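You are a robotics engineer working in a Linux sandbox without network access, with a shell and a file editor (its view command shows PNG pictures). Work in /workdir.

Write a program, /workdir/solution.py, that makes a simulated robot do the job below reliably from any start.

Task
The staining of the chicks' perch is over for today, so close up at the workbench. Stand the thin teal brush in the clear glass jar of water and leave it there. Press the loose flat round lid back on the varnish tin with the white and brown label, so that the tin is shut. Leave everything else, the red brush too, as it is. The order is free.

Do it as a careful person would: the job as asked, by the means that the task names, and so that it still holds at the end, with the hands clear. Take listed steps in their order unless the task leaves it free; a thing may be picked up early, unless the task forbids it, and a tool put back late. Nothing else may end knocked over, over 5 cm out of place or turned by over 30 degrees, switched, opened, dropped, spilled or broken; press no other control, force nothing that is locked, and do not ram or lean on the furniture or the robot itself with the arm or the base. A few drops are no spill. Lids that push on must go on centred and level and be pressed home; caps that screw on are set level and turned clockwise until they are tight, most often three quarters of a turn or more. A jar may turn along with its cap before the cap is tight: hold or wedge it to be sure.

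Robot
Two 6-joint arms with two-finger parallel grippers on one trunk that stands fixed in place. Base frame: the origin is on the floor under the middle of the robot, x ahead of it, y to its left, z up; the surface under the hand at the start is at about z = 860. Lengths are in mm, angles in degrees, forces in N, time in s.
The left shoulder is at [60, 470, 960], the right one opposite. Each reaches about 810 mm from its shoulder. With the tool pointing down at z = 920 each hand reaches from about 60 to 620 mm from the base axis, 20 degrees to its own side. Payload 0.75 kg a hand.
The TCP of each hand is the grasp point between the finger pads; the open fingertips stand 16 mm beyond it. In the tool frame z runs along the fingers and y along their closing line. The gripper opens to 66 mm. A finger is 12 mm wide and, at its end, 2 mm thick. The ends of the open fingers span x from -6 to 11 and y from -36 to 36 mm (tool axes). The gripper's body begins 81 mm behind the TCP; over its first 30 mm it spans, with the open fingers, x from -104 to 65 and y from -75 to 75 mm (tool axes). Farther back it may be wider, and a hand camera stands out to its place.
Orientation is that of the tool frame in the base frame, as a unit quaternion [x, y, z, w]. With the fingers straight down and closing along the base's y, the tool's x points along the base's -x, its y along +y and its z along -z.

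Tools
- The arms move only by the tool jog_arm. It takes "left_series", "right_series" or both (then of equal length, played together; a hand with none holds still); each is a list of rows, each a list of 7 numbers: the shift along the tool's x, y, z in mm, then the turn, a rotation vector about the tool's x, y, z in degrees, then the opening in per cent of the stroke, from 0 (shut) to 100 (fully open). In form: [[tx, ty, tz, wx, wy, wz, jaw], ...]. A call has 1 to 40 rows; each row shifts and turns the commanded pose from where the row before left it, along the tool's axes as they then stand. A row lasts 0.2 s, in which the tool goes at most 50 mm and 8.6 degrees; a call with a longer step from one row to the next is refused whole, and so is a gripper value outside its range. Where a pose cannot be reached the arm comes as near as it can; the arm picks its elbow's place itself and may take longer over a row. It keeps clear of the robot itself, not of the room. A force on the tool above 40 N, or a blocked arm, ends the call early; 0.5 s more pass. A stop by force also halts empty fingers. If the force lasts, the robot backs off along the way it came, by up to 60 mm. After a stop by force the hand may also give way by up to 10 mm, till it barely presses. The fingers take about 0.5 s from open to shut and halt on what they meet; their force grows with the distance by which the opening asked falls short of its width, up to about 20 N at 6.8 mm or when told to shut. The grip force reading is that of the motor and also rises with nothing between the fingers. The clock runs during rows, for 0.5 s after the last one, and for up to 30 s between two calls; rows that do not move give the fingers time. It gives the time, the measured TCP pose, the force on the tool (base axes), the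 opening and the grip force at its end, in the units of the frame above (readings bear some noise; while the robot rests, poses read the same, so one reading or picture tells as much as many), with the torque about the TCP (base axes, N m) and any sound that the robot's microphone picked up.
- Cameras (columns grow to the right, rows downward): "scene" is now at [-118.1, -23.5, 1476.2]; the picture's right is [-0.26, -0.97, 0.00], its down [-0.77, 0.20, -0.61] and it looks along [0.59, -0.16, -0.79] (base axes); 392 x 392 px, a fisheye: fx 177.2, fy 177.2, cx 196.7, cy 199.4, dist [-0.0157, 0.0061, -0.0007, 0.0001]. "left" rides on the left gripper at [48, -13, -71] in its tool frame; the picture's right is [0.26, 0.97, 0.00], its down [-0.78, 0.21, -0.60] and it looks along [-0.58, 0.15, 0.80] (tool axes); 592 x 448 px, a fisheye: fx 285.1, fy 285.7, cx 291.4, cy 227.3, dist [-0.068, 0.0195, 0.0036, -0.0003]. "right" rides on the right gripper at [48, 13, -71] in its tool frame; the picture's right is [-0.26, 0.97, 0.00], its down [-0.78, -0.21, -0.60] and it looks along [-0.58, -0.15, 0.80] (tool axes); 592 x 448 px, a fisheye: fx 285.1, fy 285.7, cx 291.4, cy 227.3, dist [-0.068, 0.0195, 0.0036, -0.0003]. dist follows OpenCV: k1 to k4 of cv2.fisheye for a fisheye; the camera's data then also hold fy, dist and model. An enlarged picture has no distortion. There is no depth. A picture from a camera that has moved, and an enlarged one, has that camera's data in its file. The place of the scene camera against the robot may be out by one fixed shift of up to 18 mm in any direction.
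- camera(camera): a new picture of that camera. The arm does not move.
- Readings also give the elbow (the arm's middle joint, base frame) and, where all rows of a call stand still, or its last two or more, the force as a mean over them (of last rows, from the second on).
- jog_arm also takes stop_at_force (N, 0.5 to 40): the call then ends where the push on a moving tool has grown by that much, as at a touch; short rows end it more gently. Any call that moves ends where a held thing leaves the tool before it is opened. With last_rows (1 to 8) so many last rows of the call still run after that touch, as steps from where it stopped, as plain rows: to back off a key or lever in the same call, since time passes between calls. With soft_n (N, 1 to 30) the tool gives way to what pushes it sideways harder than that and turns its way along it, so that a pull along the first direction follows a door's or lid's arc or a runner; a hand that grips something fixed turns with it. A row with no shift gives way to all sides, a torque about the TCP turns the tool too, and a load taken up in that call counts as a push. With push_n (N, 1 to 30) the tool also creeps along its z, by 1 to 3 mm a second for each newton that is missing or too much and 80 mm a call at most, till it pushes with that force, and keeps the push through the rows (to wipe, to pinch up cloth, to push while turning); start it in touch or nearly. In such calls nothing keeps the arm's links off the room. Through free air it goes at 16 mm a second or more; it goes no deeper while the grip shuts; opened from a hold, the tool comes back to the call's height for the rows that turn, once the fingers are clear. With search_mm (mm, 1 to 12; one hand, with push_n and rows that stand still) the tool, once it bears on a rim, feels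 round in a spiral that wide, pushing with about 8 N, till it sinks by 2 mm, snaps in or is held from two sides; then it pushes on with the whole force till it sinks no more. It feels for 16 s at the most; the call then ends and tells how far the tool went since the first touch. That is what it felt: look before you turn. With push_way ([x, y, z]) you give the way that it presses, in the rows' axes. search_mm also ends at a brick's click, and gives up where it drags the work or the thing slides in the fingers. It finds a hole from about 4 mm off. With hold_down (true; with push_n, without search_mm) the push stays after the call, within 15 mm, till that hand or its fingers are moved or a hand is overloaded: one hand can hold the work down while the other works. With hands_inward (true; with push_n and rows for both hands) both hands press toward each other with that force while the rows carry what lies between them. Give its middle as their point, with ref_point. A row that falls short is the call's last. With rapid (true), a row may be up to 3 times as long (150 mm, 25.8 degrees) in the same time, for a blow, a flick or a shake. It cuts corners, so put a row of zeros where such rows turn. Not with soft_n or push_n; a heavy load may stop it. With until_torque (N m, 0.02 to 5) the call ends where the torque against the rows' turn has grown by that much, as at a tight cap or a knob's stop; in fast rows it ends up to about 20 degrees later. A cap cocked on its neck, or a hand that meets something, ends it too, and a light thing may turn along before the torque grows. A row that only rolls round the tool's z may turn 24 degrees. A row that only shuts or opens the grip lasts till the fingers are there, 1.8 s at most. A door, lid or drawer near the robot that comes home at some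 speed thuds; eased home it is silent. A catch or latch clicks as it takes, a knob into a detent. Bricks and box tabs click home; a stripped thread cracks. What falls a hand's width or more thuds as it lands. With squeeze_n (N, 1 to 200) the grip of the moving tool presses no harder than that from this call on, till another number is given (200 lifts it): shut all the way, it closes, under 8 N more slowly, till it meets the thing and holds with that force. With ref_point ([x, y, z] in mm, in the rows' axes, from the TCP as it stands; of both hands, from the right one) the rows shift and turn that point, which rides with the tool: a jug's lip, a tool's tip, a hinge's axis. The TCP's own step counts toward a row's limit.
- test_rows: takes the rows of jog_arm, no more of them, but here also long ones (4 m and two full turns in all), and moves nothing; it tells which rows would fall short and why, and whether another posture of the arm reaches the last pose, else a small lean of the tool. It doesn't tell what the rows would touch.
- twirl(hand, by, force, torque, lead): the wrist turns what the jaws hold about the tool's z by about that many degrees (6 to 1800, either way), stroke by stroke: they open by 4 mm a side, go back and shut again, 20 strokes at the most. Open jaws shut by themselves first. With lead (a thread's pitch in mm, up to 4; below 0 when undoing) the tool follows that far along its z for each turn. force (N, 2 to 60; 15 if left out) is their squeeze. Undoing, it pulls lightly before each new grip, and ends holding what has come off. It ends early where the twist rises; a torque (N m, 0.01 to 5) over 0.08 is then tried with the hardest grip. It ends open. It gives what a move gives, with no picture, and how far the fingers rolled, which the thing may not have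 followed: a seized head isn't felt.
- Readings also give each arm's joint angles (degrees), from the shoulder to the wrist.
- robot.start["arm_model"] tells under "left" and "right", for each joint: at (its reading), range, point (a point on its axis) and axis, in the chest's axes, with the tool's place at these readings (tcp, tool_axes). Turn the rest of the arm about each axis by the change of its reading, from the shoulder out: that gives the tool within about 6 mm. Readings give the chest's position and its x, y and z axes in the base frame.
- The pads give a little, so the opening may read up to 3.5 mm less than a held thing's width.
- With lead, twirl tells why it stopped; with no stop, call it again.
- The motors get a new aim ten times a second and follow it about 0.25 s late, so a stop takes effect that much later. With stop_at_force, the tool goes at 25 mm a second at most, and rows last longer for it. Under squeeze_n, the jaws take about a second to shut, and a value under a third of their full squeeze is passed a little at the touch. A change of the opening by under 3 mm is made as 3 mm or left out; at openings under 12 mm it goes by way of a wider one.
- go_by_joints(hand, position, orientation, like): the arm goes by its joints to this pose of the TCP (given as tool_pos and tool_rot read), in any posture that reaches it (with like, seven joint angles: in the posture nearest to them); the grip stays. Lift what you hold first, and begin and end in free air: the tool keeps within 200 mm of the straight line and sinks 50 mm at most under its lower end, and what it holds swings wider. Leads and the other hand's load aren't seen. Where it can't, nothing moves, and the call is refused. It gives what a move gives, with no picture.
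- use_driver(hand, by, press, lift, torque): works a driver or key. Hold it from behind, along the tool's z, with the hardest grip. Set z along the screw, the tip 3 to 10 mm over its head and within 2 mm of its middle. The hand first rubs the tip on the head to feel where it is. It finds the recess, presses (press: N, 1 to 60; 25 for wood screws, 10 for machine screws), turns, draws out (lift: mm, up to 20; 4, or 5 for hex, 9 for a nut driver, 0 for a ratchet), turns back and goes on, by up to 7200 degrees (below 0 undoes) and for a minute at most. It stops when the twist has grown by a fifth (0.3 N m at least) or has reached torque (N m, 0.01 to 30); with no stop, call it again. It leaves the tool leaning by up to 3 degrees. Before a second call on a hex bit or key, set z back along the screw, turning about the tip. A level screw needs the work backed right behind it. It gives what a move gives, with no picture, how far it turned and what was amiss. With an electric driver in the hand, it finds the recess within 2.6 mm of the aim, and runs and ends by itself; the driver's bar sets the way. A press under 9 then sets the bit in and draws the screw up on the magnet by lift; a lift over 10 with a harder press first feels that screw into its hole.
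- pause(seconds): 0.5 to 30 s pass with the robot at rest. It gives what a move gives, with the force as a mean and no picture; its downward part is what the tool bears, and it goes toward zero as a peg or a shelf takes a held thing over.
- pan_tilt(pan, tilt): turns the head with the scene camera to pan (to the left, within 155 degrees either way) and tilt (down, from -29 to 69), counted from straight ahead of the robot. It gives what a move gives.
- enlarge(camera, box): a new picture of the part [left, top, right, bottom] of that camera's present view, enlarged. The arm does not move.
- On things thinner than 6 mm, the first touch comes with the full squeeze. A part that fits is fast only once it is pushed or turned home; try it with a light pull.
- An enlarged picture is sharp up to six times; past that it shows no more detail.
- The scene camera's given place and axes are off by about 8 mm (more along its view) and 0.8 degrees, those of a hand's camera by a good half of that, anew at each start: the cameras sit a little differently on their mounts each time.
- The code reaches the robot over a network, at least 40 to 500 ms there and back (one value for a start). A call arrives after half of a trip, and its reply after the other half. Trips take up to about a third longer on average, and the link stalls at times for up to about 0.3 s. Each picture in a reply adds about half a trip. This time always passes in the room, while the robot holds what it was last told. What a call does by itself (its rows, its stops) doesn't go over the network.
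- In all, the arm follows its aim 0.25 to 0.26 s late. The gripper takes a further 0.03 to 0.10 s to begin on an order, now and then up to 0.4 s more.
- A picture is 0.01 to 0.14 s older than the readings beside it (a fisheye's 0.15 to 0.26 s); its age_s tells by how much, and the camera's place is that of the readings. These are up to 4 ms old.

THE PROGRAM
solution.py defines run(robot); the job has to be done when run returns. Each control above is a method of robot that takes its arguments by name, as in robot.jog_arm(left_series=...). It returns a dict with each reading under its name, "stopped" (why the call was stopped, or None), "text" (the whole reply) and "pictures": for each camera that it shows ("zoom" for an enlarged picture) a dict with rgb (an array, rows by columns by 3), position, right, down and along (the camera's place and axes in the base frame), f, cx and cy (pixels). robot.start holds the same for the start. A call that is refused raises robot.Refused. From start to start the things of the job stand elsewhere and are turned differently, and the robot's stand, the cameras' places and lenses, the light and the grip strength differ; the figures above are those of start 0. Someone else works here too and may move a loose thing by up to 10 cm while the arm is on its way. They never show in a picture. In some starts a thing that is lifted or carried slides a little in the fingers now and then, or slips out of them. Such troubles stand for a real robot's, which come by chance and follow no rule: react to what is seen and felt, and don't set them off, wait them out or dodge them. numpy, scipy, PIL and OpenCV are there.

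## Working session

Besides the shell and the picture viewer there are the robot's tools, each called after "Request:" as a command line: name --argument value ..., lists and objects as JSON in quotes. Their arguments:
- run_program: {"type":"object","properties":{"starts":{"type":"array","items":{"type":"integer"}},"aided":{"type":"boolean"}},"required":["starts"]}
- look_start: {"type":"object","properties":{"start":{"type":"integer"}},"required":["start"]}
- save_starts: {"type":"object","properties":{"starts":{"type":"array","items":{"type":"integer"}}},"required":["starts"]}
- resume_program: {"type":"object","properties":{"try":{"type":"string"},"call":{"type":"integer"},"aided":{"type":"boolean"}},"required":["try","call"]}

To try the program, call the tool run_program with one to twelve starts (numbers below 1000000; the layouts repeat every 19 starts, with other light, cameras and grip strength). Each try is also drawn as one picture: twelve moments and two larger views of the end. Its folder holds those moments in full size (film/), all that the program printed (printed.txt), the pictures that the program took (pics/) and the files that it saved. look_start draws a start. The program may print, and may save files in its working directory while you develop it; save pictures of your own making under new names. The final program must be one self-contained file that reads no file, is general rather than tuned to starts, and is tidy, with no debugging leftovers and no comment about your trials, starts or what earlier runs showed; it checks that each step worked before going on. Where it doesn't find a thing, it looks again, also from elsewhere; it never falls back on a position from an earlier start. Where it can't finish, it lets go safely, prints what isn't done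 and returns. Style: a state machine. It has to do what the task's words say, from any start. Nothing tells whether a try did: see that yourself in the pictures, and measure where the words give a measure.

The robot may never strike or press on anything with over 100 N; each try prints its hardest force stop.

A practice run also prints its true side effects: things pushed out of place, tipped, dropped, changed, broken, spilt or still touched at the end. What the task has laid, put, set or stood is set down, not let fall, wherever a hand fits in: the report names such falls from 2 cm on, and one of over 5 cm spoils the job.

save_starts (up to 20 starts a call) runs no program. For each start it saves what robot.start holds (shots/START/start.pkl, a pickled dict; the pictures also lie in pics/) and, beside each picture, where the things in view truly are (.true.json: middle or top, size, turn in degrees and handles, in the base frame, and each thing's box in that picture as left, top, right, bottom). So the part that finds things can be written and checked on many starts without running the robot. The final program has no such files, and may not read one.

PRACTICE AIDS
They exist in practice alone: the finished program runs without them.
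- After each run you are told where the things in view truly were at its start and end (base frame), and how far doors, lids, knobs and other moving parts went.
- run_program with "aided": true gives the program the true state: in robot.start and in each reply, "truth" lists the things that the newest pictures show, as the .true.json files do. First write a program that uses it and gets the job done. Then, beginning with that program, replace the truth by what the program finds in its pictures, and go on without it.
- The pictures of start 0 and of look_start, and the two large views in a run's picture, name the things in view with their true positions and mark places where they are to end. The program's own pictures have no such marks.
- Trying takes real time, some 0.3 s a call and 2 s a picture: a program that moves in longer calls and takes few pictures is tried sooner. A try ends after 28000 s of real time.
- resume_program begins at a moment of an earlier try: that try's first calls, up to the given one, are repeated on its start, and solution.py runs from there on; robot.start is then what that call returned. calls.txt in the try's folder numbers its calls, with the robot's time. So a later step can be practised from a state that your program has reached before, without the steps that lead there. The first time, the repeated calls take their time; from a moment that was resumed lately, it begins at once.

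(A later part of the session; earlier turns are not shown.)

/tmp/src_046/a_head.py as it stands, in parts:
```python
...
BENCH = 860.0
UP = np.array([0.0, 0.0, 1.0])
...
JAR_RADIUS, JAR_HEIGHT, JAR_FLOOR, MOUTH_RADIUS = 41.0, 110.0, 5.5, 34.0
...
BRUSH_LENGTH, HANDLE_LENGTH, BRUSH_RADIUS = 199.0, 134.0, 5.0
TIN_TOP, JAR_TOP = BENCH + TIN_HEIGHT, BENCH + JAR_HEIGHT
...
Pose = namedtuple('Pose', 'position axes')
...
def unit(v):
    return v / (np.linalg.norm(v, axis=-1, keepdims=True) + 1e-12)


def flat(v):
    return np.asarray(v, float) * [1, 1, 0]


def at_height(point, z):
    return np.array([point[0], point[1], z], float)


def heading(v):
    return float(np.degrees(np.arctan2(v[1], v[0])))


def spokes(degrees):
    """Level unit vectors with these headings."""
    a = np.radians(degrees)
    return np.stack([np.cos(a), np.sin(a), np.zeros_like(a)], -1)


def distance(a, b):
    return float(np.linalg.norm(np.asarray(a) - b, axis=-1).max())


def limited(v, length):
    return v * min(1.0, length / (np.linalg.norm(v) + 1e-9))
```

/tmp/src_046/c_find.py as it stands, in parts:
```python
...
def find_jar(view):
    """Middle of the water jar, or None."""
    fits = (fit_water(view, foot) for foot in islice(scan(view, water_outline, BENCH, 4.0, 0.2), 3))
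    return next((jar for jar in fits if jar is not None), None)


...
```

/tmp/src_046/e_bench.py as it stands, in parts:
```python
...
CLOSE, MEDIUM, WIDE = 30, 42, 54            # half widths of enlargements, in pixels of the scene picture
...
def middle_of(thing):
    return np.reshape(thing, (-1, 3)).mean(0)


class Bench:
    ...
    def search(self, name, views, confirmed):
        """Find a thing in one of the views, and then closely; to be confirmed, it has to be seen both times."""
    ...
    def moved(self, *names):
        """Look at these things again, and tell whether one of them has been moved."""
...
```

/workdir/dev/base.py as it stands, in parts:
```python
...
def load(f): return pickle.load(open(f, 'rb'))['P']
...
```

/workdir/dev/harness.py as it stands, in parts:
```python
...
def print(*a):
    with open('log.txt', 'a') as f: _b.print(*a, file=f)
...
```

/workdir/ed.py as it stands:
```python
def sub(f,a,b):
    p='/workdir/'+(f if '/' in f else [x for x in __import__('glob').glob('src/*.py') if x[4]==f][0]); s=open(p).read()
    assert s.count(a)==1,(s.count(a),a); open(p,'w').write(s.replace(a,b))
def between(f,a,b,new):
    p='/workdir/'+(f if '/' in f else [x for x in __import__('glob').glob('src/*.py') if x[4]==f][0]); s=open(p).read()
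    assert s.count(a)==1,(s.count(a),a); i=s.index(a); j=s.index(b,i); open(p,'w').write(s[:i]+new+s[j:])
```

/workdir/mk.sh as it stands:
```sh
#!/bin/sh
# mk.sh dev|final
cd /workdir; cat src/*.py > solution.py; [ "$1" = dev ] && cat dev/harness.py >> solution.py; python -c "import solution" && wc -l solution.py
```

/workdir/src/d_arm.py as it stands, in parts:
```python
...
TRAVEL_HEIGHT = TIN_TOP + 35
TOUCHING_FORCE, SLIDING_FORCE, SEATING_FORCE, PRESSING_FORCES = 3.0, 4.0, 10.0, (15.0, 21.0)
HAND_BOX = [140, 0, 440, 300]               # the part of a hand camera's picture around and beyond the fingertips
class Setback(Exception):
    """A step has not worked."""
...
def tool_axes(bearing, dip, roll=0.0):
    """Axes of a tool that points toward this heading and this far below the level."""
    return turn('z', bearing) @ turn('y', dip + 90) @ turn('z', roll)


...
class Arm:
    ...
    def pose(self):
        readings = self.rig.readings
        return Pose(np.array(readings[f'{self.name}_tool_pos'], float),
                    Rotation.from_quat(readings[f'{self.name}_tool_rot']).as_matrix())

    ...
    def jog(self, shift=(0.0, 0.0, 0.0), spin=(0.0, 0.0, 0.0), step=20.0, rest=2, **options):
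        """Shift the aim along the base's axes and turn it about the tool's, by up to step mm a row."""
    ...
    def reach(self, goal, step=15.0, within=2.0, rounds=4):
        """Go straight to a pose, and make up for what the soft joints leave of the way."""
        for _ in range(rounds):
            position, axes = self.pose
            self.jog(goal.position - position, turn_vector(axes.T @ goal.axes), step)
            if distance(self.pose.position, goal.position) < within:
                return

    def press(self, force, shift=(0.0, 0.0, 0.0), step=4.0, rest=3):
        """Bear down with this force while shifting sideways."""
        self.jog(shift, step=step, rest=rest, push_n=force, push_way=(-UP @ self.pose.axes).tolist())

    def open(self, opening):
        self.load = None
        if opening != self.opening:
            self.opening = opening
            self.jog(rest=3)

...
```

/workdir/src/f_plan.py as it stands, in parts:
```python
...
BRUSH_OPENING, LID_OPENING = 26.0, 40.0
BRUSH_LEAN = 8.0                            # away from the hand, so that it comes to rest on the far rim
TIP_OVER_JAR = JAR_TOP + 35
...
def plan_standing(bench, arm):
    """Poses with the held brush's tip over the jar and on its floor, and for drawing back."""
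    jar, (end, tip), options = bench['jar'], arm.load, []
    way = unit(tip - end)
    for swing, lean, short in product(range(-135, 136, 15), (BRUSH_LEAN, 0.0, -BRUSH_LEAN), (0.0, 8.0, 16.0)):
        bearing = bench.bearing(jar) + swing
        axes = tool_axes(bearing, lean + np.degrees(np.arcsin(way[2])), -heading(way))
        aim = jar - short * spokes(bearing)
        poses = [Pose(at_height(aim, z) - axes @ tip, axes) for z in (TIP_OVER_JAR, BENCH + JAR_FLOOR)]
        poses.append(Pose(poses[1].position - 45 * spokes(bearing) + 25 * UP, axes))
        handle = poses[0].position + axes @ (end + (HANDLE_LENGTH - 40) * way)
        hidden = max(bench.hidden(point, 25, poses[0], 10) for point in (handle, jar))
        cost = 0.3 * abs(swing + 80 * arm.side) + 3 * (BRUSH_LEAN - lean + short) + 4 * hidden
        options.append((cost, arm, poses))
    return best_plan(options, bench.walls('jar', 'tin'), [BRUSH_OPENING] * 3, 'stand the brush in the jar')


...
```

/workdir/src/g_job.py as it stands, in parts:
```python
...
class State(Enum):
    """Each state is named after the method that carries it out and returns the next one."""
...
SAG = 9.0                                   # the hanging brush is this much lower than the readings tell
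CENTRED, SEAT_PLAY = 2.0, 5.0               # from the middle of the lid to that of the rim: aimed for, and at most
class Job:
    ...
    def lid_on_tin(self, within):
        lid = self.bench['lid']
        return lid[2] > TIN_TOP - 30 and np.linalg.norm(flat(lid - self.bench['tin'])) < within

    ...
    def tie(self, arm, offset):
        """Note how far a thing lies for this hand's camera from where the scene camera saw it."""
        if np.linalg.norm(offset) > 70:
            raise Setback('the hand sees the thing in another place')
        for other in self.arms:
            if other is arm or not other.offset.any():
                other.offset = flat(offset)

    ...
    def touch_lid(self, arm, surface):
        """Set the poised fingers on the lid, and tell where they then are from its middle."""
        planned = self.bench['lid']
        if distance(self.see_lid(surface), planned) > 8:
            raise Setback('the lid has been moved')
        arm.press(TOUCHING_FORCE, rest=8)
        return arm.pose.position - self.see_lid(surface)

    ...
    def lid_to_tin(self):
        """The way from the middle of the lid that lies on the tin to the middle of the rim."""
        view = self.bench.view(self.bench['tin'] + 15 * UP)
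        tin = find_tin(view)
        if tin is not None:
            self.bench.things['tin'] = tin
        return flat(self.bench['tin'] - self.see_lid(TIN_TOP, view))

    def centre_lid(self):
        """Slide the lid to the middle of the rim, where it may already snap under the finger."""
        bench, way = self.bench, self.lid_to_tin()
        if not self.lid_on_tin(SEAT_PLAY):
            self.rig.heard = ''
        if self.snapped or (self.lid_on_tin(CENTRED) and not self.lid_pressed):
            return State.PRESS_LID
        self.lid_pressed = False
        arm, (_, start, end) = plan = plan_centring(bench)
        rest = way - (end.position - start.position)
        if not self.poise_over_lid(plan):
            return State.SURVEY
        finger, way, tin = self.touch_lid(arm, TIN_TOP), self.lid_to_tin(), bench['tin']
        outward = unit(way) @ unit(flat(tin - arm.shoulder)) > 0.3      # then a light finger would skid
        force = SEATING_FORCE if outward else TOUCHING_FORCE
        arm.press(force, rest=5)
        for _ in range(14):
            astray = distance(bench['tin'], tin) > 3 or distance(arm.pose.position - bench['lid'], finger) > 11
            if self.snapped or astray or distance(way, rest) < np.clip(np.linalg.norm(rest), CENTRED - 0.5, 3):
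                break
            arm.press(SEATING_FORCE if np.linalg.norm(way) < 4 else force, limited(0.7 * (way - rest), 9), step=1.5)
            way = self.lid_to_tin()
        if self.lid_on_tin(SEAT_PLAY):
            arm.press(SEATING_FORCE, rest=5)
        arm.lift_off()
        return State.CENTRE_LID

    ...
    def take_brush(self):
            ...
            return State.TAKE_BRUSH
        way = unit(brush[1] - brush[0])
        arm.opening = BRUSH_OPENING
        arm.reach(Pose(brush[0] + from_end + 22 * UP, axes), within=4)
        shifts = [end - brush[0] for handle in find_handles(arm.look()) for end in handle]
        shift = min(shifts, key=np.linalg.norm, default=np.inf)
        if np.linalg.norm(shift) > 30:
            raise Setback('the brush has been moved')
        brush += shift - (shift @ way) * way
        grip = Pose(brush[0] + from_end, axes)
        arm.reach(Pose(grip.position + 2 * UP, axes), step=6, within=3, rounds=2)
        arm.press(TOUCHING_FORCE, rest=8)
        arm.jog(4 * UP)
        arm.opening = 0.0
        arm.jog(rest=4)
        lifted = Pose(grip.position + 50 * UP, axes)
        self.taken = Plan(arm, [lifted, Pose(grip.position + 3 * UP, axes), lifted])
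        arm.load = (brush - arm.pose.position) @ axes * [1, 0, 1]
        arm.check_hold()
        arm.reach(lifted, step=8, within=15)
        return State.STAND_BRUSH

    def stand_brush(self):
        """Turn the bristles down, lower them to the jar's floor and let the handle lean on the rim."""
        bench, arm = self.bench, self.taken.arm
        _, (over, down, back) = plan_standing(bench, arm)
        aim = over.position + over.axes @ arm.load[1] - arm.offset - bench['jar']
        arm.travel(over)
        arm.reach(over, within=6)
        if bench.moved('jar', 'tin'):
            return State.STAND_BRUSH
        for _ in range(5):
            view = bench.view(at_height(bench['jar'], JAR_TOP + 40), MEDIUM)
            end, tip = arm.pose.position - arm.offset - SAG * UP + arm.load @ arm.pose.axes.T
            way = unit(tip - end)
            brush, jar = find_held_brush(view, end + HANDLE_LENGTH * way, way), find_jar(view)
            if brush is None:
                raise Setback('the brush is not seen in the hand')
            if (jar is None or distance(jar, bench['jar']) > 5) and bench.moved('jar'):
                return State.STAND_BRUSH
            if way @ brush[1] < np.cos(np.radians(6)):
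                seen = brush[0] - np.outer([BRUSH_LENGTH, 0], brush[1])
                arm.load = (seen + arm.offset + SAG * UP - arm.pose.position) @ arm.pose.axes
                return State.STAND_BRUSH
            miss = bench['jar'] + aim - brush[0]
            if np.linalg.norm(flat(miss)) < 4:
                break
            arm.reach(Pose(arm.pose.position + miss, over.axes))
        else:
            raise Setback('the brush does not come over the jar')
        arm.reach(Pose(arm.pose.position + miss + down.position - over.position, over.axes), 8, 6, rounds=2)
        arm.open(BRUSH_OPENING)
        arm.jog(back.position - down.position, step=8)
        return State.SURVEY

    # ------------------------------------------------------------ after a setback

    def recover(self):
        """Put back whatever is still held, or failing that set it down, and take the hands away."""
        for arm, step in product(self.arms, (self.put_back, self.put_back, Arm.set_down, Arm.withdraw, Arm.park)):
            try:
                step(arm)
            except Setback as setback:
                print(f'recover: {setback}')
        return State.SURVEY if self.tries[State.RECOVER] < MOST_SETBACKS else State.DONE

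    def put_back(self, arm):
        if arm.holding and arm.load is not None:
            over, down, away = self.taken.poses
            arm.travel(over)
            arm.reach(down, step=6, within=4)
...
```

```bash
cd /workdir; grep -A400 -m1 "STATE take_brush" runs/051_start134/log.txt | grep "STATE stand\|PLAN\|find_held\|no room\|reach<stand_brush\|reach<take_brush.*br=" | sed 's/, /,/g; s/ F \[[^]]*\]//' | cut -c1-150 | head -48; sed -n '/^def find_held_brush/,/^def brush_in_jar/p' src/c_find.py
```

```text
  PLAN take the brush left cost/room [129.7,20.3] z [-10.0,0.0,-56.4] q [63.1,-2.0,112.7,-9.8,73.0,113.1] off [22.8,-23.5,0.0]
#189 t200.3 l jog<reach<take_brush  [311.0,260.1,885.1] w 26.1 br=[270,247,865,-134,1,858]
#190 t201.8 l jog<reach<take_brush  [310.8,260.8,884.8] w 25.8 br=[270,247,865,-134,2,858]
#194 t209.8 l jog<reach<take_brush  [304.5,268.5,916.3] w 6.9 br=[274,241,905,-128,17,894]
STATE stand_brush
  PLAN stand the brush in the jar left cost/room [35.7,8.1] z [-57.3,0.0,2.0] q [8.6,-0.1,113.4,100.4,71.9,-115.4] off [41.2,-25.6,0.0]
#201 t219.4 l jog<reach<stand_brush  [433.7,224.8,1145.9] w 6.9 br=[445,224,1115,150,89,1015]
      find_held_brush [[414.4,237.2,1017.0],[0.0,0.0,-1.0]]
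STATE stand_brush
stand_brush: there is no room or reach to stand the brush in the jar
  PLAN take the brush left cost/room [129.7,12.0] z [-10.0,0.0,-56.4] q [59.7,3.8,105.6,-9.5,74.8,116.0] off [41.2,-25.6,0.0]
#237 t257.8 l jog<reach<take_brush  [315.9,255.3,883.8] w 26.2 br=[279,236,865,-127,3,858]
#238 t259.1 l jog<reach<take_brush  [312.3,258.3,878.1] w 25.9 br=[279,235,865,-128,0,860]
#242 t267.2 l jog<reach<take_brush  [310.1,261.9,915.8] w 6.9 br=[284,232,903,-121,16,894]
STATE stand_brush
  PLAN stand the brush in the jar left cost/room [39.3,6.9] z [-57.3,0.0,2.0] q [8.1,-0.0,113.6,100.3,72.4,-115.5] off [41.4,-23.2,0.0]
#249 t276.9 l jog<reach<stand_brush  [433.3,227.3,1144.7] w 6.9 br=[445,227,1115,148,88,1015]
      find_held_brush [[414.0,237.2,1017.3],[0.0,-0.0,-1.0]]
STATE stand_brush
stand_brush: there is no room or reach to stand the brush in the jar
  PLAN take the brush left cost/room [159.7,16.2] z [-19.6,0.0,-53.8] q [64.3,13.4,97.5,-16.5,81.3,129.1] off [41.4,-23.2,0.0]
#290 t319.0 l jog<reach<take_brush  [318.9,245.6,883.5] w 25.9 br=[290,227,865,-121,0,860]
#294 t327.1 l jog<reach<take_brush  [315.2,249.1,915.9] w 7.0 br=[296,222,902,-114,13,894]
STATE stand_brush
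  PLAN stand the brush in the jar left cost/room [90.9,5.3] z [-53.8,0.0,19.6] q [4.3,14.1,108.7,107.7,99.5,-121.5] off [41.1,-25.6,0.0]
#301 t340.0 l jog<reach<stand_brush  [433.5,254.6,1143.2] w 7.0 br=[445,254,1118,-100,95,1018]
      find_held_brush [[421.4,245.0,1025.8],[0.1,-0.2,-1.0]]
STATE stand_brush
stand_brush: there is no room or reach to stand the brush in the jar
  PLAN take the brush left cost/room [179.7,18.1] z [-19.6,0.0,-53.8] q [64.8,14.1,96.4,-17.0,80.9,126.7] off [41.1,-25.6,0.0]
#346 t390.6 l jog<reach<take_brush  [322.5,243.5,915.4] w 7.3 br=[301,218,902,-117,5,896]
STATE stand_brush
  PLAN stand the brush in the jar left cost/room [89.2,6.1] z [-53.8,0.0,19.6] q [4.2,14.1,108.5,107.7,99.6,-121.3] off [41.7,-24.6,0.0]
#353 t403.6 l jog<reach<stand_brush  [433.7,255.0,1145.0] w 7.3 br=[445,254,1120,-98,96,1021]
      find_held_brush [[420.2,246.3,1027.2],[0.1,-0.2,-1.0]]
STATE stand_brush
stand_brush: there is no room or reach to stand the brush in the jar
  PLAN take the brush left cost/room [179.7,17.4] z [-19.6,0.0,-53.8] q [64.8,13.6,97.1,-17.8,79.7,123.5] off [41.7,-24.6,0.0]
#392 t445.5 l jog<reach<take_brush  [335.3,234.2,885.7] w 26.1 br=[305,214,865,-117,3,858]
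#393 t447.0 l jog<reach<take_brush  [332.4,235.1,884.2] w 25.9 br=[306,214,865,-117,0,860]
#397 t455.1 l jog<reach<take_brush  [328.9,238.3,915.6] w 7.3 br=[305,214,901,-121,5,895]
STATE stand_brush
  PLAN stand the brush in the jar left cost/room [90.0,5.7] z [-53.8,0.0,19.6] q [4.1,14.1,108.6,107.7,99.6,-121.4] off [41.6,-24.5,0.0]
#404 t468.0 l jog<reach<stand_brush  [433.1,254.4,1143.8] w 7.3 br=[445,253,1119,-97,97,1019]
      find_held_brush [[421.1,242.9,1026.8],[0.1,-0.2,-1.0]]
def find_held_brush(view, collar, way):
    """Tip and direction of the hanging brush, given where its handle should end and point; or None."""
    start, end = view.project([collar - HANDLE_LENGTH * way, collar])
    scale = view.focal[0] / np.linalg.norm(collar - view.position)
    across = unit(end - start)[::-1] * [1, -1]
    parts = [blob for blob in blobs(teal_mask(view), 25) if abs((blob.mean(0) - end) @ across) < 60 * scale]
    if not parts:
        return None
    middle, line, along, _ = main_axis(np.concatenate(parts).astype(float))
    if np.ptp(along) < 30 * scale:
        return None
    ends = sorted(middle + np.outer([along.min(), along.max()], line), key=lambda pixel: pixel @ (end - start))
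    upper, lower = view.rays(ends)
    normal = unit(np.cross(upper, lower))
    way = unit(way - (way @ normal) * normal)
    collar = view.position + ((collar - view.position) @ lower) * lower
    return collar + (BRUSH_LENGTH - HANDLE_LENGTH - BRUSH_RADIUS) * way, way


def brush_in_jar(view, jar):
```

```bash
cd /workdir; cat > dev/tiperr.py <<'E'
import sys,re,glob,numpy as np
np.set_printoptions(precision=0,suppress=True,linewidth=200)
R=[]
for pre in sys.argv[1:]:
  for d in sorted(glob.glob(f'/workdir/runs/{pre}_*')):
    T={}; jar=off=seen=None; st=''
    truejar=None
    for l in open(d+'/log.txt'):
        for k,v in re.findall(r'(br|jar)=(\[.*?\])',l): T[k]=np.array(eval(v),float)
        if l.startswith('STATE'): st=l.split()[1]; seen=None
        if 'find_jar [' in l: jar=np.array(eval(l[l.index('['):]))
        if st!='stand_brush': continue
        if 'PLAN' in l: off=np.array(eval(l[l.index(' off ')+5:])); arm=l.split()[7][0]; room=eval(re.search(r'room (\[.*?\])',l)[1])[1]
        m=re.match(r'#(\d+) t\S+ . jog<reach<stand_brush\s+(\[.*?\])',l)
        if m:
            p=np.array(eval(m[2]))
            if seen is not None and p[2]<S[0][2]-60:
                p0,br=S; cam=jar-T['jar'][:3]
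                row=np.r_[off[:2],cam[:2],(p0-br[:3])[:2],(br[:3]-T['jar'][:3])[:2],(seen[0]-jar)[:2],seen[0][2]-br[5],(seen[0]-95*seen[1]-cam-br[:3])[:2]]
                R.append(row); f=lambda v:','.join('%d'%round(x) for x in v)
                print(d.split('/')[-1][:3],d.split('start')[-1],arm,'off',f(row[:2]),'cam',f(row[2:4]),'read-true',f(row[4:6]),'esterr',f(row[11:13]),'z',f(row[10:11]),'room',int(room)); seen=None
        if 'find_held_brush [' in l: seen=np.array(eval(l[l.index('['):])); S=(p,T['br'])
E
python dev/tiperr.py 039 043 045 051
```

```text
039 19 l off 10,10 cam -6,-7 read-true -7,1 esterr -3,-2 z 5 room 29
039 20 l off 11,-21 cam -2,5 read-true 0,4 esterr -3,-6 z 4 room 7
039 21 l off -14,2 cam 6,-7 read-true 8,22 esterr 12,5 z -9 room 6
039 22 l off 2,-14 cam -2,8 read-true 1,8 esterr 1,0 z 0 room 31
039 23 l off -12,5 cam 12,-6 read-true 1,0 esterr 6,2 z -2 room 29
039 24 l off 0,13 cam 9,-4 read-true -6,-2 esterr -14,2 z 7 room 31
039 27 l off -7,-5 cam 12,11 read-true -6,-2 esterr -4,5 z 2 room 30
039 33 l off -11,-14 cam 7,5 read-true 7,6 esterr 6,3 z -4 room 30
043 19 l off 10,10 cam -6,-7 read-true -7,1 esterr -2,-1 z 4 room 29
043 26 l off -5,-14 cam 12,12 read-true -10,1 esterr -4,-7 z 6 room 30
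043 37 l off 6,2 cam -6,-4 read-true -1,2 esterr 2,4 z 2 room 29
043 42 l off -13,0 cam 10,-3 read-true 0,0 esterr 7,2 z -2 room 29
043 43 l off 20,9 cam -10,0 read-true -5,-3 esterr -15,-6 z 9 room 31
043 51 l off -17,-4 cam 19,5 read-true 2,0 esterr 1,2 z -2 room 19
043 56 l off 16,-11 cam -13,10 read-true -1,2 esterr 0,3 z 3 room 29
043 64 l off 3,10 cam 5,-11 read-true -12,-3 esterr -5,0 z 6 room 29
043 70 l off 9,-6 cam -6,9 read-true 2,4 esterr 8,-6 z -3 room 28
043 73 l off 3,12 cam 1,-7 read-true 1,1 esterr 5,6 z 0 room 30
045 108 l off 2,18 cam 2,-12 read-true 5,-2 esterr 0,5 z -2 room 16
045 112 l off -1,-3 cam 0,-2 read-true 5,5 esterr 6,1 z -4 room 41
045 113 l off 13,-15 cam -13,12 read-true 0,3 esterr 2,4 z 2 room 22
045 114 l off -1,8 cam 6,-4 read-true -7,0 esterr -3,0 z 3 room 22
045 115 l off 8,-22 cam 1,8 read-true 0,-5 esterr -7,-4 z 3 room 4
045 116 l off 1,-13 cam -7,3 read-true 5,12 esterr 13,-1 z -6 room 47
045 117 l off -12,-11 cam 13,2 read-true 4,5 esterr -4,-2 z -2 room 48
045 118 l off 4,-3 cam -5,1 read-true 0,1 esterr 7,3 z -1 room 21
045 119 l off 10,-8 cam 0,16 read-true -2,1 esterr -8,1 z 8 room 22
045 120 l off -9,4 cam 7,-5 read-true -2,6 esterr -3,3 z 2 room 12
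045 121 l off 10,-20 cam -2,14 read-true -1,-7 esterr -6,-4 z 4 room 21
045 122 l off 4,-14 cam 0,17 read-true -6,-3 esterr -6,-4 z 2 room 22
051 117 l off -13,-11 cam 14,2 read-true 1,6 esterr 0,1 z 2 room 23
051 122 l off 6,-10 cam 0,17 read-true -6,-5 esterr -7,-2 z 4 room 22
051 131 r off 4,-7 cam 2,12 read-true 2,-2 esterr 2,-5 z 6 room 22
051 141 l off 4,14 cam -4,-11 read-true -6,-3 esterr 2,6 z 1 room 22
051 153 l off 23,1 cam -13,-5 read-true -6,5 esterr 1,2 z 3 room 22
051 160 l off -18,-1 cam 21,3 read-true -6,-2 esterr 0,4 z 1 room 22
051 20 l off 12,-21 cam -2,4 read-true 0,-4 esterr 5,-6 z 0 room 5
051 24 l off 1,13 cam 8,-4 read-true -6,-3 esterr -14,-7 z 8 room 23
051 43 l off 20,9 cam -11,0 read-true -5,0 esterr -10,-4 z 8 room 22
```

```bash
cd /workdir; for d in runs/039_* runs/043_* runs/045_* runs/051_*; do awk '/STATE stand_brush/{s=1} s&&/br=\[/{match($0,/br=\[[^]]*\]/); b=substr($0,RSTART,RLENGTH)} s&&/reach<stand_brush/{match($0,/\[[^]]*\]/); p=substr($0,RSTART,RLENGTH)} s&&/find_held_brush/{print p, b; exit}' $d/log.txt; done | python -c "
import sys,re,numpy as np
for l in sys.stdin:
    p,b=[eval(x) for x in re.findall(r'\[.*?\]',l)]; print(f'{p[2]:.0f}/{b[5]}',end=' ')
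"; echo; grep -m3 "find_jar \[" runs/051_start134/log.txt; grep -A22 -m1 "STATE take_brush" runs/051_start134/log.txt | grep -v "pic " | sed 's/, /,/g; s/ F \[[^]]*\]//' | cut -c1-150;  grep "^#18[6-9]\|^#19[0-4]\|mount_error" runs/051_start134/log.txt | sed 's/, /,/g' | cut -c1-150; sed -n '/^def find_mount_error/,/^$/p' src/c_find.py
```

```text
1165/1000 1154/1014 1144/1001 1165/995 1164/1000 1166/994 1168/1011 1164/992 1167/1004 1166/1007 1165/999 1164/1000 1166/993 1161/1005 1164/997 1166/1007 1165/1006 1163/1004 1163/1005 1163/998 1166/1001 1166/1004 1155/1015 1165/995 1166/994 1165/1001 1167/997 1162/998 1165/1010 1170/1012 1165/992 1167/1008 1171/1001 1146/1015 1167/1011 1168/1010 1169/1013 1154/1013 1166/994 1168/999 
      find_jar [391.0, 256.8, 915.0]
      find_jar [390.2, 257.0, 915.0]
      find_jar [390.2, 256.8, 915.0]
STATE take_brush
  PLAN take the brush left cost/room [129.7,20.3] z [-10.0,0.0,-56.4] q [63.1,-2.0,112.7,-9.8,73.0,113.1] off [22.8,-23.5,0.0]
#177 t189.9 l swing<travel<begin  [233.9,202.0,1031.0] w 66.0 [63,-5,102,-9,87,111] [-9,87,111]
#178 t191.0 l swing<travel<begin  [233.3,201.3,960.0] w 66.0 [63,-2,112,-10,73,113] [-10,73,113]
#179 t192.3 l jog<begin<take_brush  [232.9,201.8,958.7] w 66.0
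      find_brush [[308.1,328.7,865.0],[171.6,183.9,865.0]]
      find_jar None
      find_jar None
      find_jar None
      find_jar None
      find_tin [381.3,48.1,918.5]
      find_brush [[355.3,296.9,865.0],[206.8,164.4,865.0]]
#187 t197.8 l jog<reach<take_brush  [314.8,254.1,900.1] w 25.9
#189 t200.3 l jog<reach<take_brush  [311.0,260.1,885.1] w 26.1 br=[270,247,865,-134,1,858]
#190 t201.8 l jog<reach<take_brush  [310.8,260.8,884.8] w 25.8 br=[270,247,865,-134,2,858]
      find_mount_error [5.9,5.7,-9.2]
      find_mount_error [2.9,-1.1,-2.9]
#186 pic left enlarge<look<take_brush
#187 t197.8 l jog<reach<take_brush  [314.8,254.1,900.1] F [1.5,-3.5,6.8] w 25.9
#188 pic left enlarge<look<take_brush
#189 t200.3 l jog<reach<take_brush  [311.0,260.1,885.1] F [5.7,-10.2,22.4] w 26.1 br=[270,247,865,-134,1,858]
#190 t201.8 l jog<reach<take_brush  [310.8,260.8,884.8] F [5.5,-10.4,28.1] w 25.8 br=[270,247,865,-134,2,858]
#191 t204.2 l jog<press<take_brush 3.0 [306.1,268.5,878.2] F [1.6,-3.9,13.9] w 25.5 br=[271,247,865,-134,0,860]
#192 t205.5 l jog<take_brush<w  [305.9,268.6,878.3] F [0.3,-2.2,4.5] w 25.8
#193 t207.3 l jog<take_brush<w  [305.7,268.9,878.2] F [1.1,-1.5,2.1] w 6.9 br=[276,242,866,-127,18,856]
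#194 t209.8 l jog<reach<take_brush  [304.5,268.5,916.3] F [-0.3,1.7,-10.0] w 6.9 br=[274,241,905,-128,17,894]
def find_mount_error(view, position, axes, width):
    """Shift of a hand camera against its given place, in tool axes, from the open fingertips."""
    parts = []
    for side in (-1, 1):
        y = side * width / 2
        parts += [segment([5, y, 0], [-5, y, 0], [0, 0, -1], 12, SHADE),
                  segment([5, y + side * 1.4, 0], [10.2, y + side * 7.8, -20], [-1, 0, 0], 16, SHADE),
                  segment([-5, y, 0], [-10.4, y, -20], [1, 0, 0], 16, SHADE)]
    tips = joined(parts)
```

```bash
cd /workdir; cat > /tmp/e3.py <<'E'
import sys; sys.path.insert(0,'/workdir')
from ed import *
sub('d',"3.0, 4.0, 10.0, (15.0, 21.0)","3.0, 4.0, 9.0, (15.0, 21.0)")
between('g',"        finger, way, tin = self.touch_lid(arm, TIN_TOP)","        if self.lid_on_tin(SEAT_PLAY):\n            arm.press",'''        finger, way, tin = self.touch_lid(arm, TIN_TOP), self.lid_to_tin(), bench['tin']
        firm = outward = unit(way) @ unit(flat(tin - arm.shoulder)) > 0.3   # setting off outward, a light finger skids
        arm.press(SEATING_FORCE if firm else SLIDING_FORCE, rest=5)
        for _ in range(18):
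            astray = distance(bench['tin'], tin) > 3 or distance(arm.pose.position - bench['lid'], finger) > 11
            if self.snapped or astray or distance(way, rest) < np.clip(np.linalg.norm(rest), CENTRED - 0.5, 3):
                break
            force = SEATING_FORCE if firm or self.lid_on_tin(SEAT_PLAY - 1) else SLIDING_FORCE
            arm.press(force, limited(0.7 * (way - rest), 9), step=1.5)
            before, way = way, self.lid_to_tin()
            firm = outward and distance(way, before) < 2
''')
between('g',"        brush += shift - (shift @ way) * way\n","        arm.press(TOUCHING_FORCE, rest=8)\n        arm.jog(4 * UP)",'''        brush += shift - (shift @ way) * way
        self.tie(arm, middle_of(brush) - middle_of(bench['brush']))
        grip = Pose(brush[0] + from_end, axes)
        for height in (20, 2):
            arm.reach(Pose(grip.position + height * UP, axes), step=6, within=3, rounds=2)
''')
between('g',"        for _ in range(5):\n            view = bench.view(at_height(bench['jar'], JAR_TOP + 40)","    # ------------------------------------------------------------ after a setback",'''        for _ in range(5):
            view = bench.view(at_height(bench['jar'], JAR_TOP + 40), MEDIUM)
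            brush, jar = self.see_held_brush(arm, view), find_jar(view)
            if brush is None:
                raise Setback('the brush is not seen in the hand')
            if (jar is None or distance(jar, bench['jar']) > 5) and bench.moved('jar'):
                return State.STAND_BRUSH
            if self.brush_has_swung(arm, brush.way, 6):
                return State.STAND_BRUSH
            miss = bench['jar'] + aim - brush.tip
            if np.linalg.norm(flat(miss)) < 4:
                break
            arm.reach(Pose(arm.pose.position + miss, over.axes))
        else:
            raise Setback('the brush does not come over the jar')
        arm.reach(Pose(arm.pose.position + miss + down.position - over.position, over.axes), 8, 6, rounds=2)
        brush = self.see_held_brush(arm, bench.view(at_height(bench['jar'], JAR_TOP), MEDIUM))
        if brush is not None and (brush.tip[2] > JAR_TOP - 40 or self.brush_has_swung(arm, brush.way, 25)):
            arm.jog(over.position - down.position, step=8)      # the bristles have caught on the rim
            return State.STAND_BRUSH
        arm.open(BRUSH_OPENING)
        arm.jog(back.position - down.position, step=8)
        return State.SURVEY

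    @staticmethod
    def see_held_brush(arm, view):
        end, tip = arm.pose.position - arm.offset - SAG * UP + arm.load @ arm.pose.axes.T
        return find_held_brush(view, end + HANDLE_LENGTH * unit(tip - end), unit(tip - end))

    @staticmethod
    def brush_has_swung(arm, way, degrees):
        """Whether the brush, seen to point this way, has turned so far in the fingers; if so, note how it is held."""
        held, way = unit(arm.load[1] - arm.load[0]), way @ arm.pose.axes
        swung = held @ way < np.cos(np.radians(degrees))
        if swung:
            arm.load = np.outer(arm.load @ held, way)
        return swung

''')
sub('c',"""def find_held_brush(view, collar, way):""","""Hanging = namedtuple('Hanging', 'tip way')


def find_held_brush(view, collar, way):""")
sub('c',"    return collar + (BRUSH_LENGTH - HANDLE_LENGTH - BRUSH_RADIUS) * way, way","    return Hanging(collar + (BRUSH_LENGTH - HANDLE_LENGTH - BRUSH_RADIUS) * way, way)")
between('f',"    for swing, lean, short in product(","        poses.append(Pose(poses[1].position - 45",'''    for swing, lean, short, gap in product(range(-135, 136, 15), (BRUSH_LEAN, 0, -BRUSH_LEAN), (0, 7, 14), (0, 10)):
        bearing = bench.bearing(jar) + swing
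        axes = tool_axes(bearing, lean + np.degrees(np.arcsin(way[2])), -heading(way))
        aim = jar - short * spokes(bearing)
        poses = [Pose(at_height(aim, z) - axes @ tip, axes) for z in (TIP_OVER_JAR, BENCH + JAR_FLOOR + gap)]
''')
sub('f',"3 * (BRUSH_LEAN - lean + short) + 4 * hidden","3 * (BRUSH_LEAN - lean + short) + 4 * hidden + 8 * gap")
E
python /tmp/e3.py; ./mk.sh dev; awk 'length>120{print FILENAME": "FNR}' src/*
```

```text
1430 solution.py
```

Request:
run_program --starts '[134,153,122,21,108,172,179,124]' --aided true

```text
start 134: the program ran to its end; ended at 326 s after 318 calls; force stops 0; side effects: none; picture: runs/052_start134/film.png
truly, at the start (base frame, mm): teal brush middle [270.0, 246.0, 865.0], turned -134.0 degrees; water jar middle [423.0, 247.0, 915.0], turned 178.0 degrees; wood varnish tin middle [409.0, 37.0, 918.0], turned 165.0 degrees; open stain tin middle [550.0, -340.0, 918.0], turned -90.0 degrees; lid middle [290.0, -40.0, 862.0], turned -90.0 degrees; stain cup middle [560.0, 30.0, 896.0], turned -90.0 degrees; short perch rail middle [535.0, 460.0, 879.0], turned -89.0 degrees
truly, at the end (base frame, mm): teal brush middle [309.0, 202.0, 865.0], turned -139.0 degrees; water jar middle [423.0, 247.0, 915.0], turned 178.0 degrees; wood varnish tin middle [410.0, 37.0, 918.0], turned 165.0 degrees; short perch rail middle [535.0, 460.0, 879.0], turned -89.0 degrees; open stain tin middle [550.0, -340.0, 918.0], turned -90.0 degrees; middle bench drawer middle [416.0, 370.0, 730.0], slid to 0.0 (shut 0.0, open 330.0)
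truly, parts that move: middle bench drawer slides from 0 (shut) to 330 (open) mm: 0 at the start, 0 to 0 on the way, 0 at the end; right bench drawer slides from 0 (shut) to 330 (open) mm: 0 at the start, 0 to 0 on the way, 0 at the end

start 153: the program ran to its end; ended at 208 s after 202 calls; force stops 1, the hardest at 40 N; side effects: none; picture: runs/052_start153/film.png
truly, at the start (base frame, mm): teal brush middle [270.0, 246.0, 865.0], turned -134.0 degrees; water jar middle [423.0, 247.0, 915.0], turned 178.0 degrees; wood varnish tin middle [409.0, 37.0, 918.0], turned 165.0 degrees; open stain tin middle [550.0, -340.0, 918.0], turned -90.0 degrees; lid middle [290.0, -40.0, 862.0], turned -90.0 degrees; stain cup middle [560.0, 30.0, 896.0], turned -90.0 degrees; short perch rail middle [535.0, 460.0, 879.0], turned -89.0 degrees
truly, at the end (base frame, mm): teal brush middle [428.0, 220.0, 963.0], turned 115.0 degrees; water jar middle [423.0, 247.0, 915.0], turned 178.0 degrees; wood varnish tin middle [410.0, 37.0, 918.0], turned 165.0 degrees; short perch rail middle [535.0, 460.0, 879.0], turned -89.0 degrees; open stain tin middle [550.0, -340.0, 918.0], turned -90.0 degrees; middle bench drawer middle [416.0, 370.0, 730.0], slid to 0.0 (shut 0.0, open 330.0)
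truly, parts that move: middle bench drawer slides from 0 (shut) to 330 (open) mm: 0 at the start, 0 to 0 on the way, 0 at the end; right bench drawer slides from 0 (shut) to 330 (open) mm: 0 at the start, 0 to 0 on the way, 0 at the end

start 122: the program ran to its end; ended at 221 s after 200 calls; force stops 0; side effects: none; picture: runs/052_start122/film.png
truly, at the start (base frame, mm): teal brush middle [344.0, 323.0, 865.0], turned -15.0 degrees; water jar middle [399.0, 130.0, 915.0], turned -8.0 degrees; wood varnish tin middle [443.0, -14.0, 918.0], turned -177.0 degrees; open stain tin middle [550.0, -340.0, 918.0], turned -90.0 degrees; lid middle [290.0, -40.0, 862.0], turned -90.0 degrees
truly, at the end (base frame, mm): teal brush middle [407.0, 105.0, 962.0], turned 91.0 degrees; water jar middle [399.0, 130.0, 915.0], turned -8.0 degrees; wood varnish tin middle [444.0, -14.0, 918.0], turned -177.0 degrees; short perch rail middle [535.0, 460.0, 879.0], turned -89.0 degrees; open stain tin middle [550.0, -340.0, 918.0], turned -90.0 degrees; middle bench drawer middle [416.0, 370.0, 730.0], slid to 0.0 (shut 0.0, open 330.0)
truly, parts that move: middle bench drawer slides from 0 (shut) to 330 (open) mm: 0 at the start, 0 to 0 on the way, 0 at the end; right bench drawer slides from 0 (shut) to 330 (open) mm: 0 at the start, 0 to 0 on the way, 0 at the end

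start 21: the program ran to its end; ended at 204 s after 205 calls; force stops 0; side effects: none; picture: runs/052_start21/film.png
truly, at the start (base frame, mm): teal brush middle [256.0, 140.0, 865.0], turned 125.0 degrees; water jar middle [414.0, 111.0, 915.0], turned -163.0 degrees; wood varnish tin middle [457.0, -210.0, 918.0], turned -73.0 degrees; lid middle [290.0, -140.0, 862.0], turned -90.0 degrees; short perch rail middle [535.0, 360.0, 879.0], turned -89.0 degrees; stain cup middle [560.0, -70.0, 896.0], turned -90.0 degrees; open stain tin middle [550.0, -440.0, 918.0], turned -90.0 degrees; right bench drawer middle [416.0, -190.0, 730.0], slid to 0.0 (shut 0.0, open 330.0)
truly, at the end (base frame, mm): teal brush middle [413.0, 129.0, 953.0], turned -104.0 degrees; water jar middle [414.0, 111.0, 915.0], turned -163.0 degrees; wood varnish tin middle [458.0, -210.0, 918.0], turned -73.0 degrees; open stain tin middle [550.0, -440.0, 918.0], turned -90.0 degrees; lid middle [458.0, -210.0, 979.0], turned -69.0 degrees; short perch rail middle [535.0, 360.0, 879.0], turned -89.0 degrees
truly, parts that move: right bench drawer slides from 0 (shut) to 330 (open) mm: 0 at the start, 0 to 0 on the way, 0 at the end; middle bench drawer slides from 0 (shut) to 330 (open) mm: 0 at the start, 0 to 0 on the way, 0 at the end

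start 108: the program ran to its end; ended at 241 s after 199 calls; force stops 0; side effects: none; picture: runs/052_start108/film.png
truly, at the start (base frame, mm): teal brush middle [318.0, 193.0, 865.0], turned 80.0 degrees; water jar middle [416.0, 9.0, 915.0], turned -157.0 degrees; wood varnish tin middle [418.0, -229.0, 918.0], turned 55.0 degrees; lid middle [290.0, -190.0, 862.0], turned -90.0 degrees; stain cup middle [560.0, -120.0, 896.0], turned -90.0 degrees; short perch rail middle [535.0, 310.0, 879.0], turned -89.0 degrees; right bench drawer middle [416.0, -240.0, 730.0], slid to 0.0 (shut 0.0, open 330.0)
truly, at the end (base frame, mm): teal brush middle [408.0, -17.0, 962.0], turned 79.0 degrees; water jar middle [416.0, 9.0, 915.0], turned -157.0 degrees; wood varnish tin middle [418.0, -229.0, 918.0], turned 55.0 degrees; lid middle [418.0, -229.0, 979.0], turned -71.0 degrees; open stain tin middle [550.0, -490.0, 918.0], turned -90.0 degrees; short perch rail middle [535.0, 310.0, 879.0], turned -89.0 degrees
truly, parts that move: right bench drawer slides from 0 (shut) to 330 (open) mm: 0 at the start, 0 to 0 on the way, 0 at the end; middle bench drawer slides from 0 (shut) to 330 (open) mm: 0 at the start, 0 to 0 on the way, 0 at the end

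start 172: the program ran to its end; ended at 219 s after 213 calls; force stops 0; side effects: none; picture: runs/052_start172/film.png
truly, at the start (base frame, mm): teal brush middle [270.0, 246.0, 865.0], turned -134.0 degrees; water jar middle [423.0, 247.0, 915.0], turned 178.0 degrees; wood varnish tin middle [409.0, 37.0, 918.0], turned 165.0 degrees; open stain tin middle [550.0, -340.0, 918.0], turned -90.0 degrees; lid middle [290.0, -40.0, 862.0], turned -90.0 degrees; stain cup middle [560.0, 30.0, 896.0], turned -90.0 degrees; short perch rail middle [535.0, 460.0, 879.0], turned -89.0 degrees
truly, at the end (base frame, mm): teal brush middle [426.0, 220.0, 963.0], turned 109.0 degrees; water jar middle [423.0, 247.0, 915.0], turned 178.0 degrees; wood varnish tin middle [410.0, 37.0, 918.0], turned 165.0 degrees; short perch rail middle [535.0, 460.0, 879.0], turned -89.0 degrees; open stain tin middle [550.0, -340.0, 918.0], turned -90.0 degrees; middle bench drawer middle [416.0, 370.0, 730.0], slid to 0.0 (shut 0.0, open 330.0)
truly, parts that move: middle bench drawer slides from 0 (shut) to 330 (open) mm: 0 at the start, 0 to 0 on the way, 0 at the end; right bench drawer slides from 0 (shut) to 330 (open) mm: 0 at the start, 0 to 0 on the way, 0 at the end

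start 179: the program ran to its end; ended at 216 s after 220 calls; force stops 0; side effects: none; picture: runs/052_start179/film.png
truly, at the start (base frame, mm): teal brush middle [344.0, 323.0, 865.0], turned -15.0 degrees; water jar middle [399.0, 130.0, 915.0], turned -8.0 degrees; wood varnish tin middle [443.0, -14.0, 918.0], turned -177.0 degrees; open stain tin middle [550.0, -340.0, 918.0], turned -90.0 degrees; lid middle [290.0, -40.0, 862.0], turned -90.0 degrees; stain cup middle [560.0, 30.0, 896.0], turned -90.0 degrees; short perch rail middle [535.0, 460.0, 879.0], turned -89.0 degrees
truly, at the end (base frame, mm): teal brush middle [390.0, 105.0, 962.0], turned 69.0 degrees; water jar middle [399.0, 130.0, 915.0], turned -8.0 degrees; wood varnish tin middle [444.0, -14.0, 918.0], turned -177.0 degrees; short perch rail middle [535.0, 460.0, 879.0], turned -89.0 degrees; open stain tin middle [550.0, -340.0, 918.0], turned -90.0 degrees; middle bench drawer middle [416.0, 370.0, 730.0], slid to 0.0 (shut 0.0, open 330.0)
truly, parts that move: middle bench drawer slides from 0 (shut) to 330 (open) mm: 0 at the start, 0 to 0 on the way, 0 at the end; right bench drawer slides from 0 (shut) to 330 (open) mm: 0 at the start, 0 to 0 on the way, 0 at the end

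start 124: the program ran to its end; ended at 207 s after 179 calls; force stops 0; side effects: none; picture: runs/052_start124/film.png
truly, at the start (base frame, mm): teal brush middle [323.0, 195.0, 865.0], turned 1.0 degrees; water jar middle [419.0, -13.0, 915.0], turned 96.0 degrees; wood varnish tin middle [468.0, -249.0, 918.0], turned -170.0 degrees; lid middle [290.0, -190.0, 862.0], turned -90.0 degrees; short perch rail middle [535.0, 310.0, 879.0], turned -89.0 degrees; stain cup middle [560.0, -120.0, 896.0], turned -90.0 degrees
truly, at the end (base frame, mm): teal brush middle [404.0, -34.0, 962.0], turned 41.0 degrees; water jar middle [419.0, -13.0, 915.0], turned 96.0 degrees; wood varnish tin middle [469.0, -249.0, 918.0], turned -170.0 degrees; lid middle [469.0, -249.0, 979.0], turned -70.0 degrees; open stain tin middle [550.0, -490.0, 918.0], turned -90.0 degrees; short perch rail middle [535.0, 310.0, 879.0], turned -89.0 degrees
truly, parts that move: right bench drawer slides from 0 (shut) to 330 (open) mm: 0 at the start, 0 to 0 on the way, 0 at the end; middle bench drawer slides from 0 (shut) to 330 (open) mm: 0 at the start, 0 to 0 on the way, 0 at the end
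```

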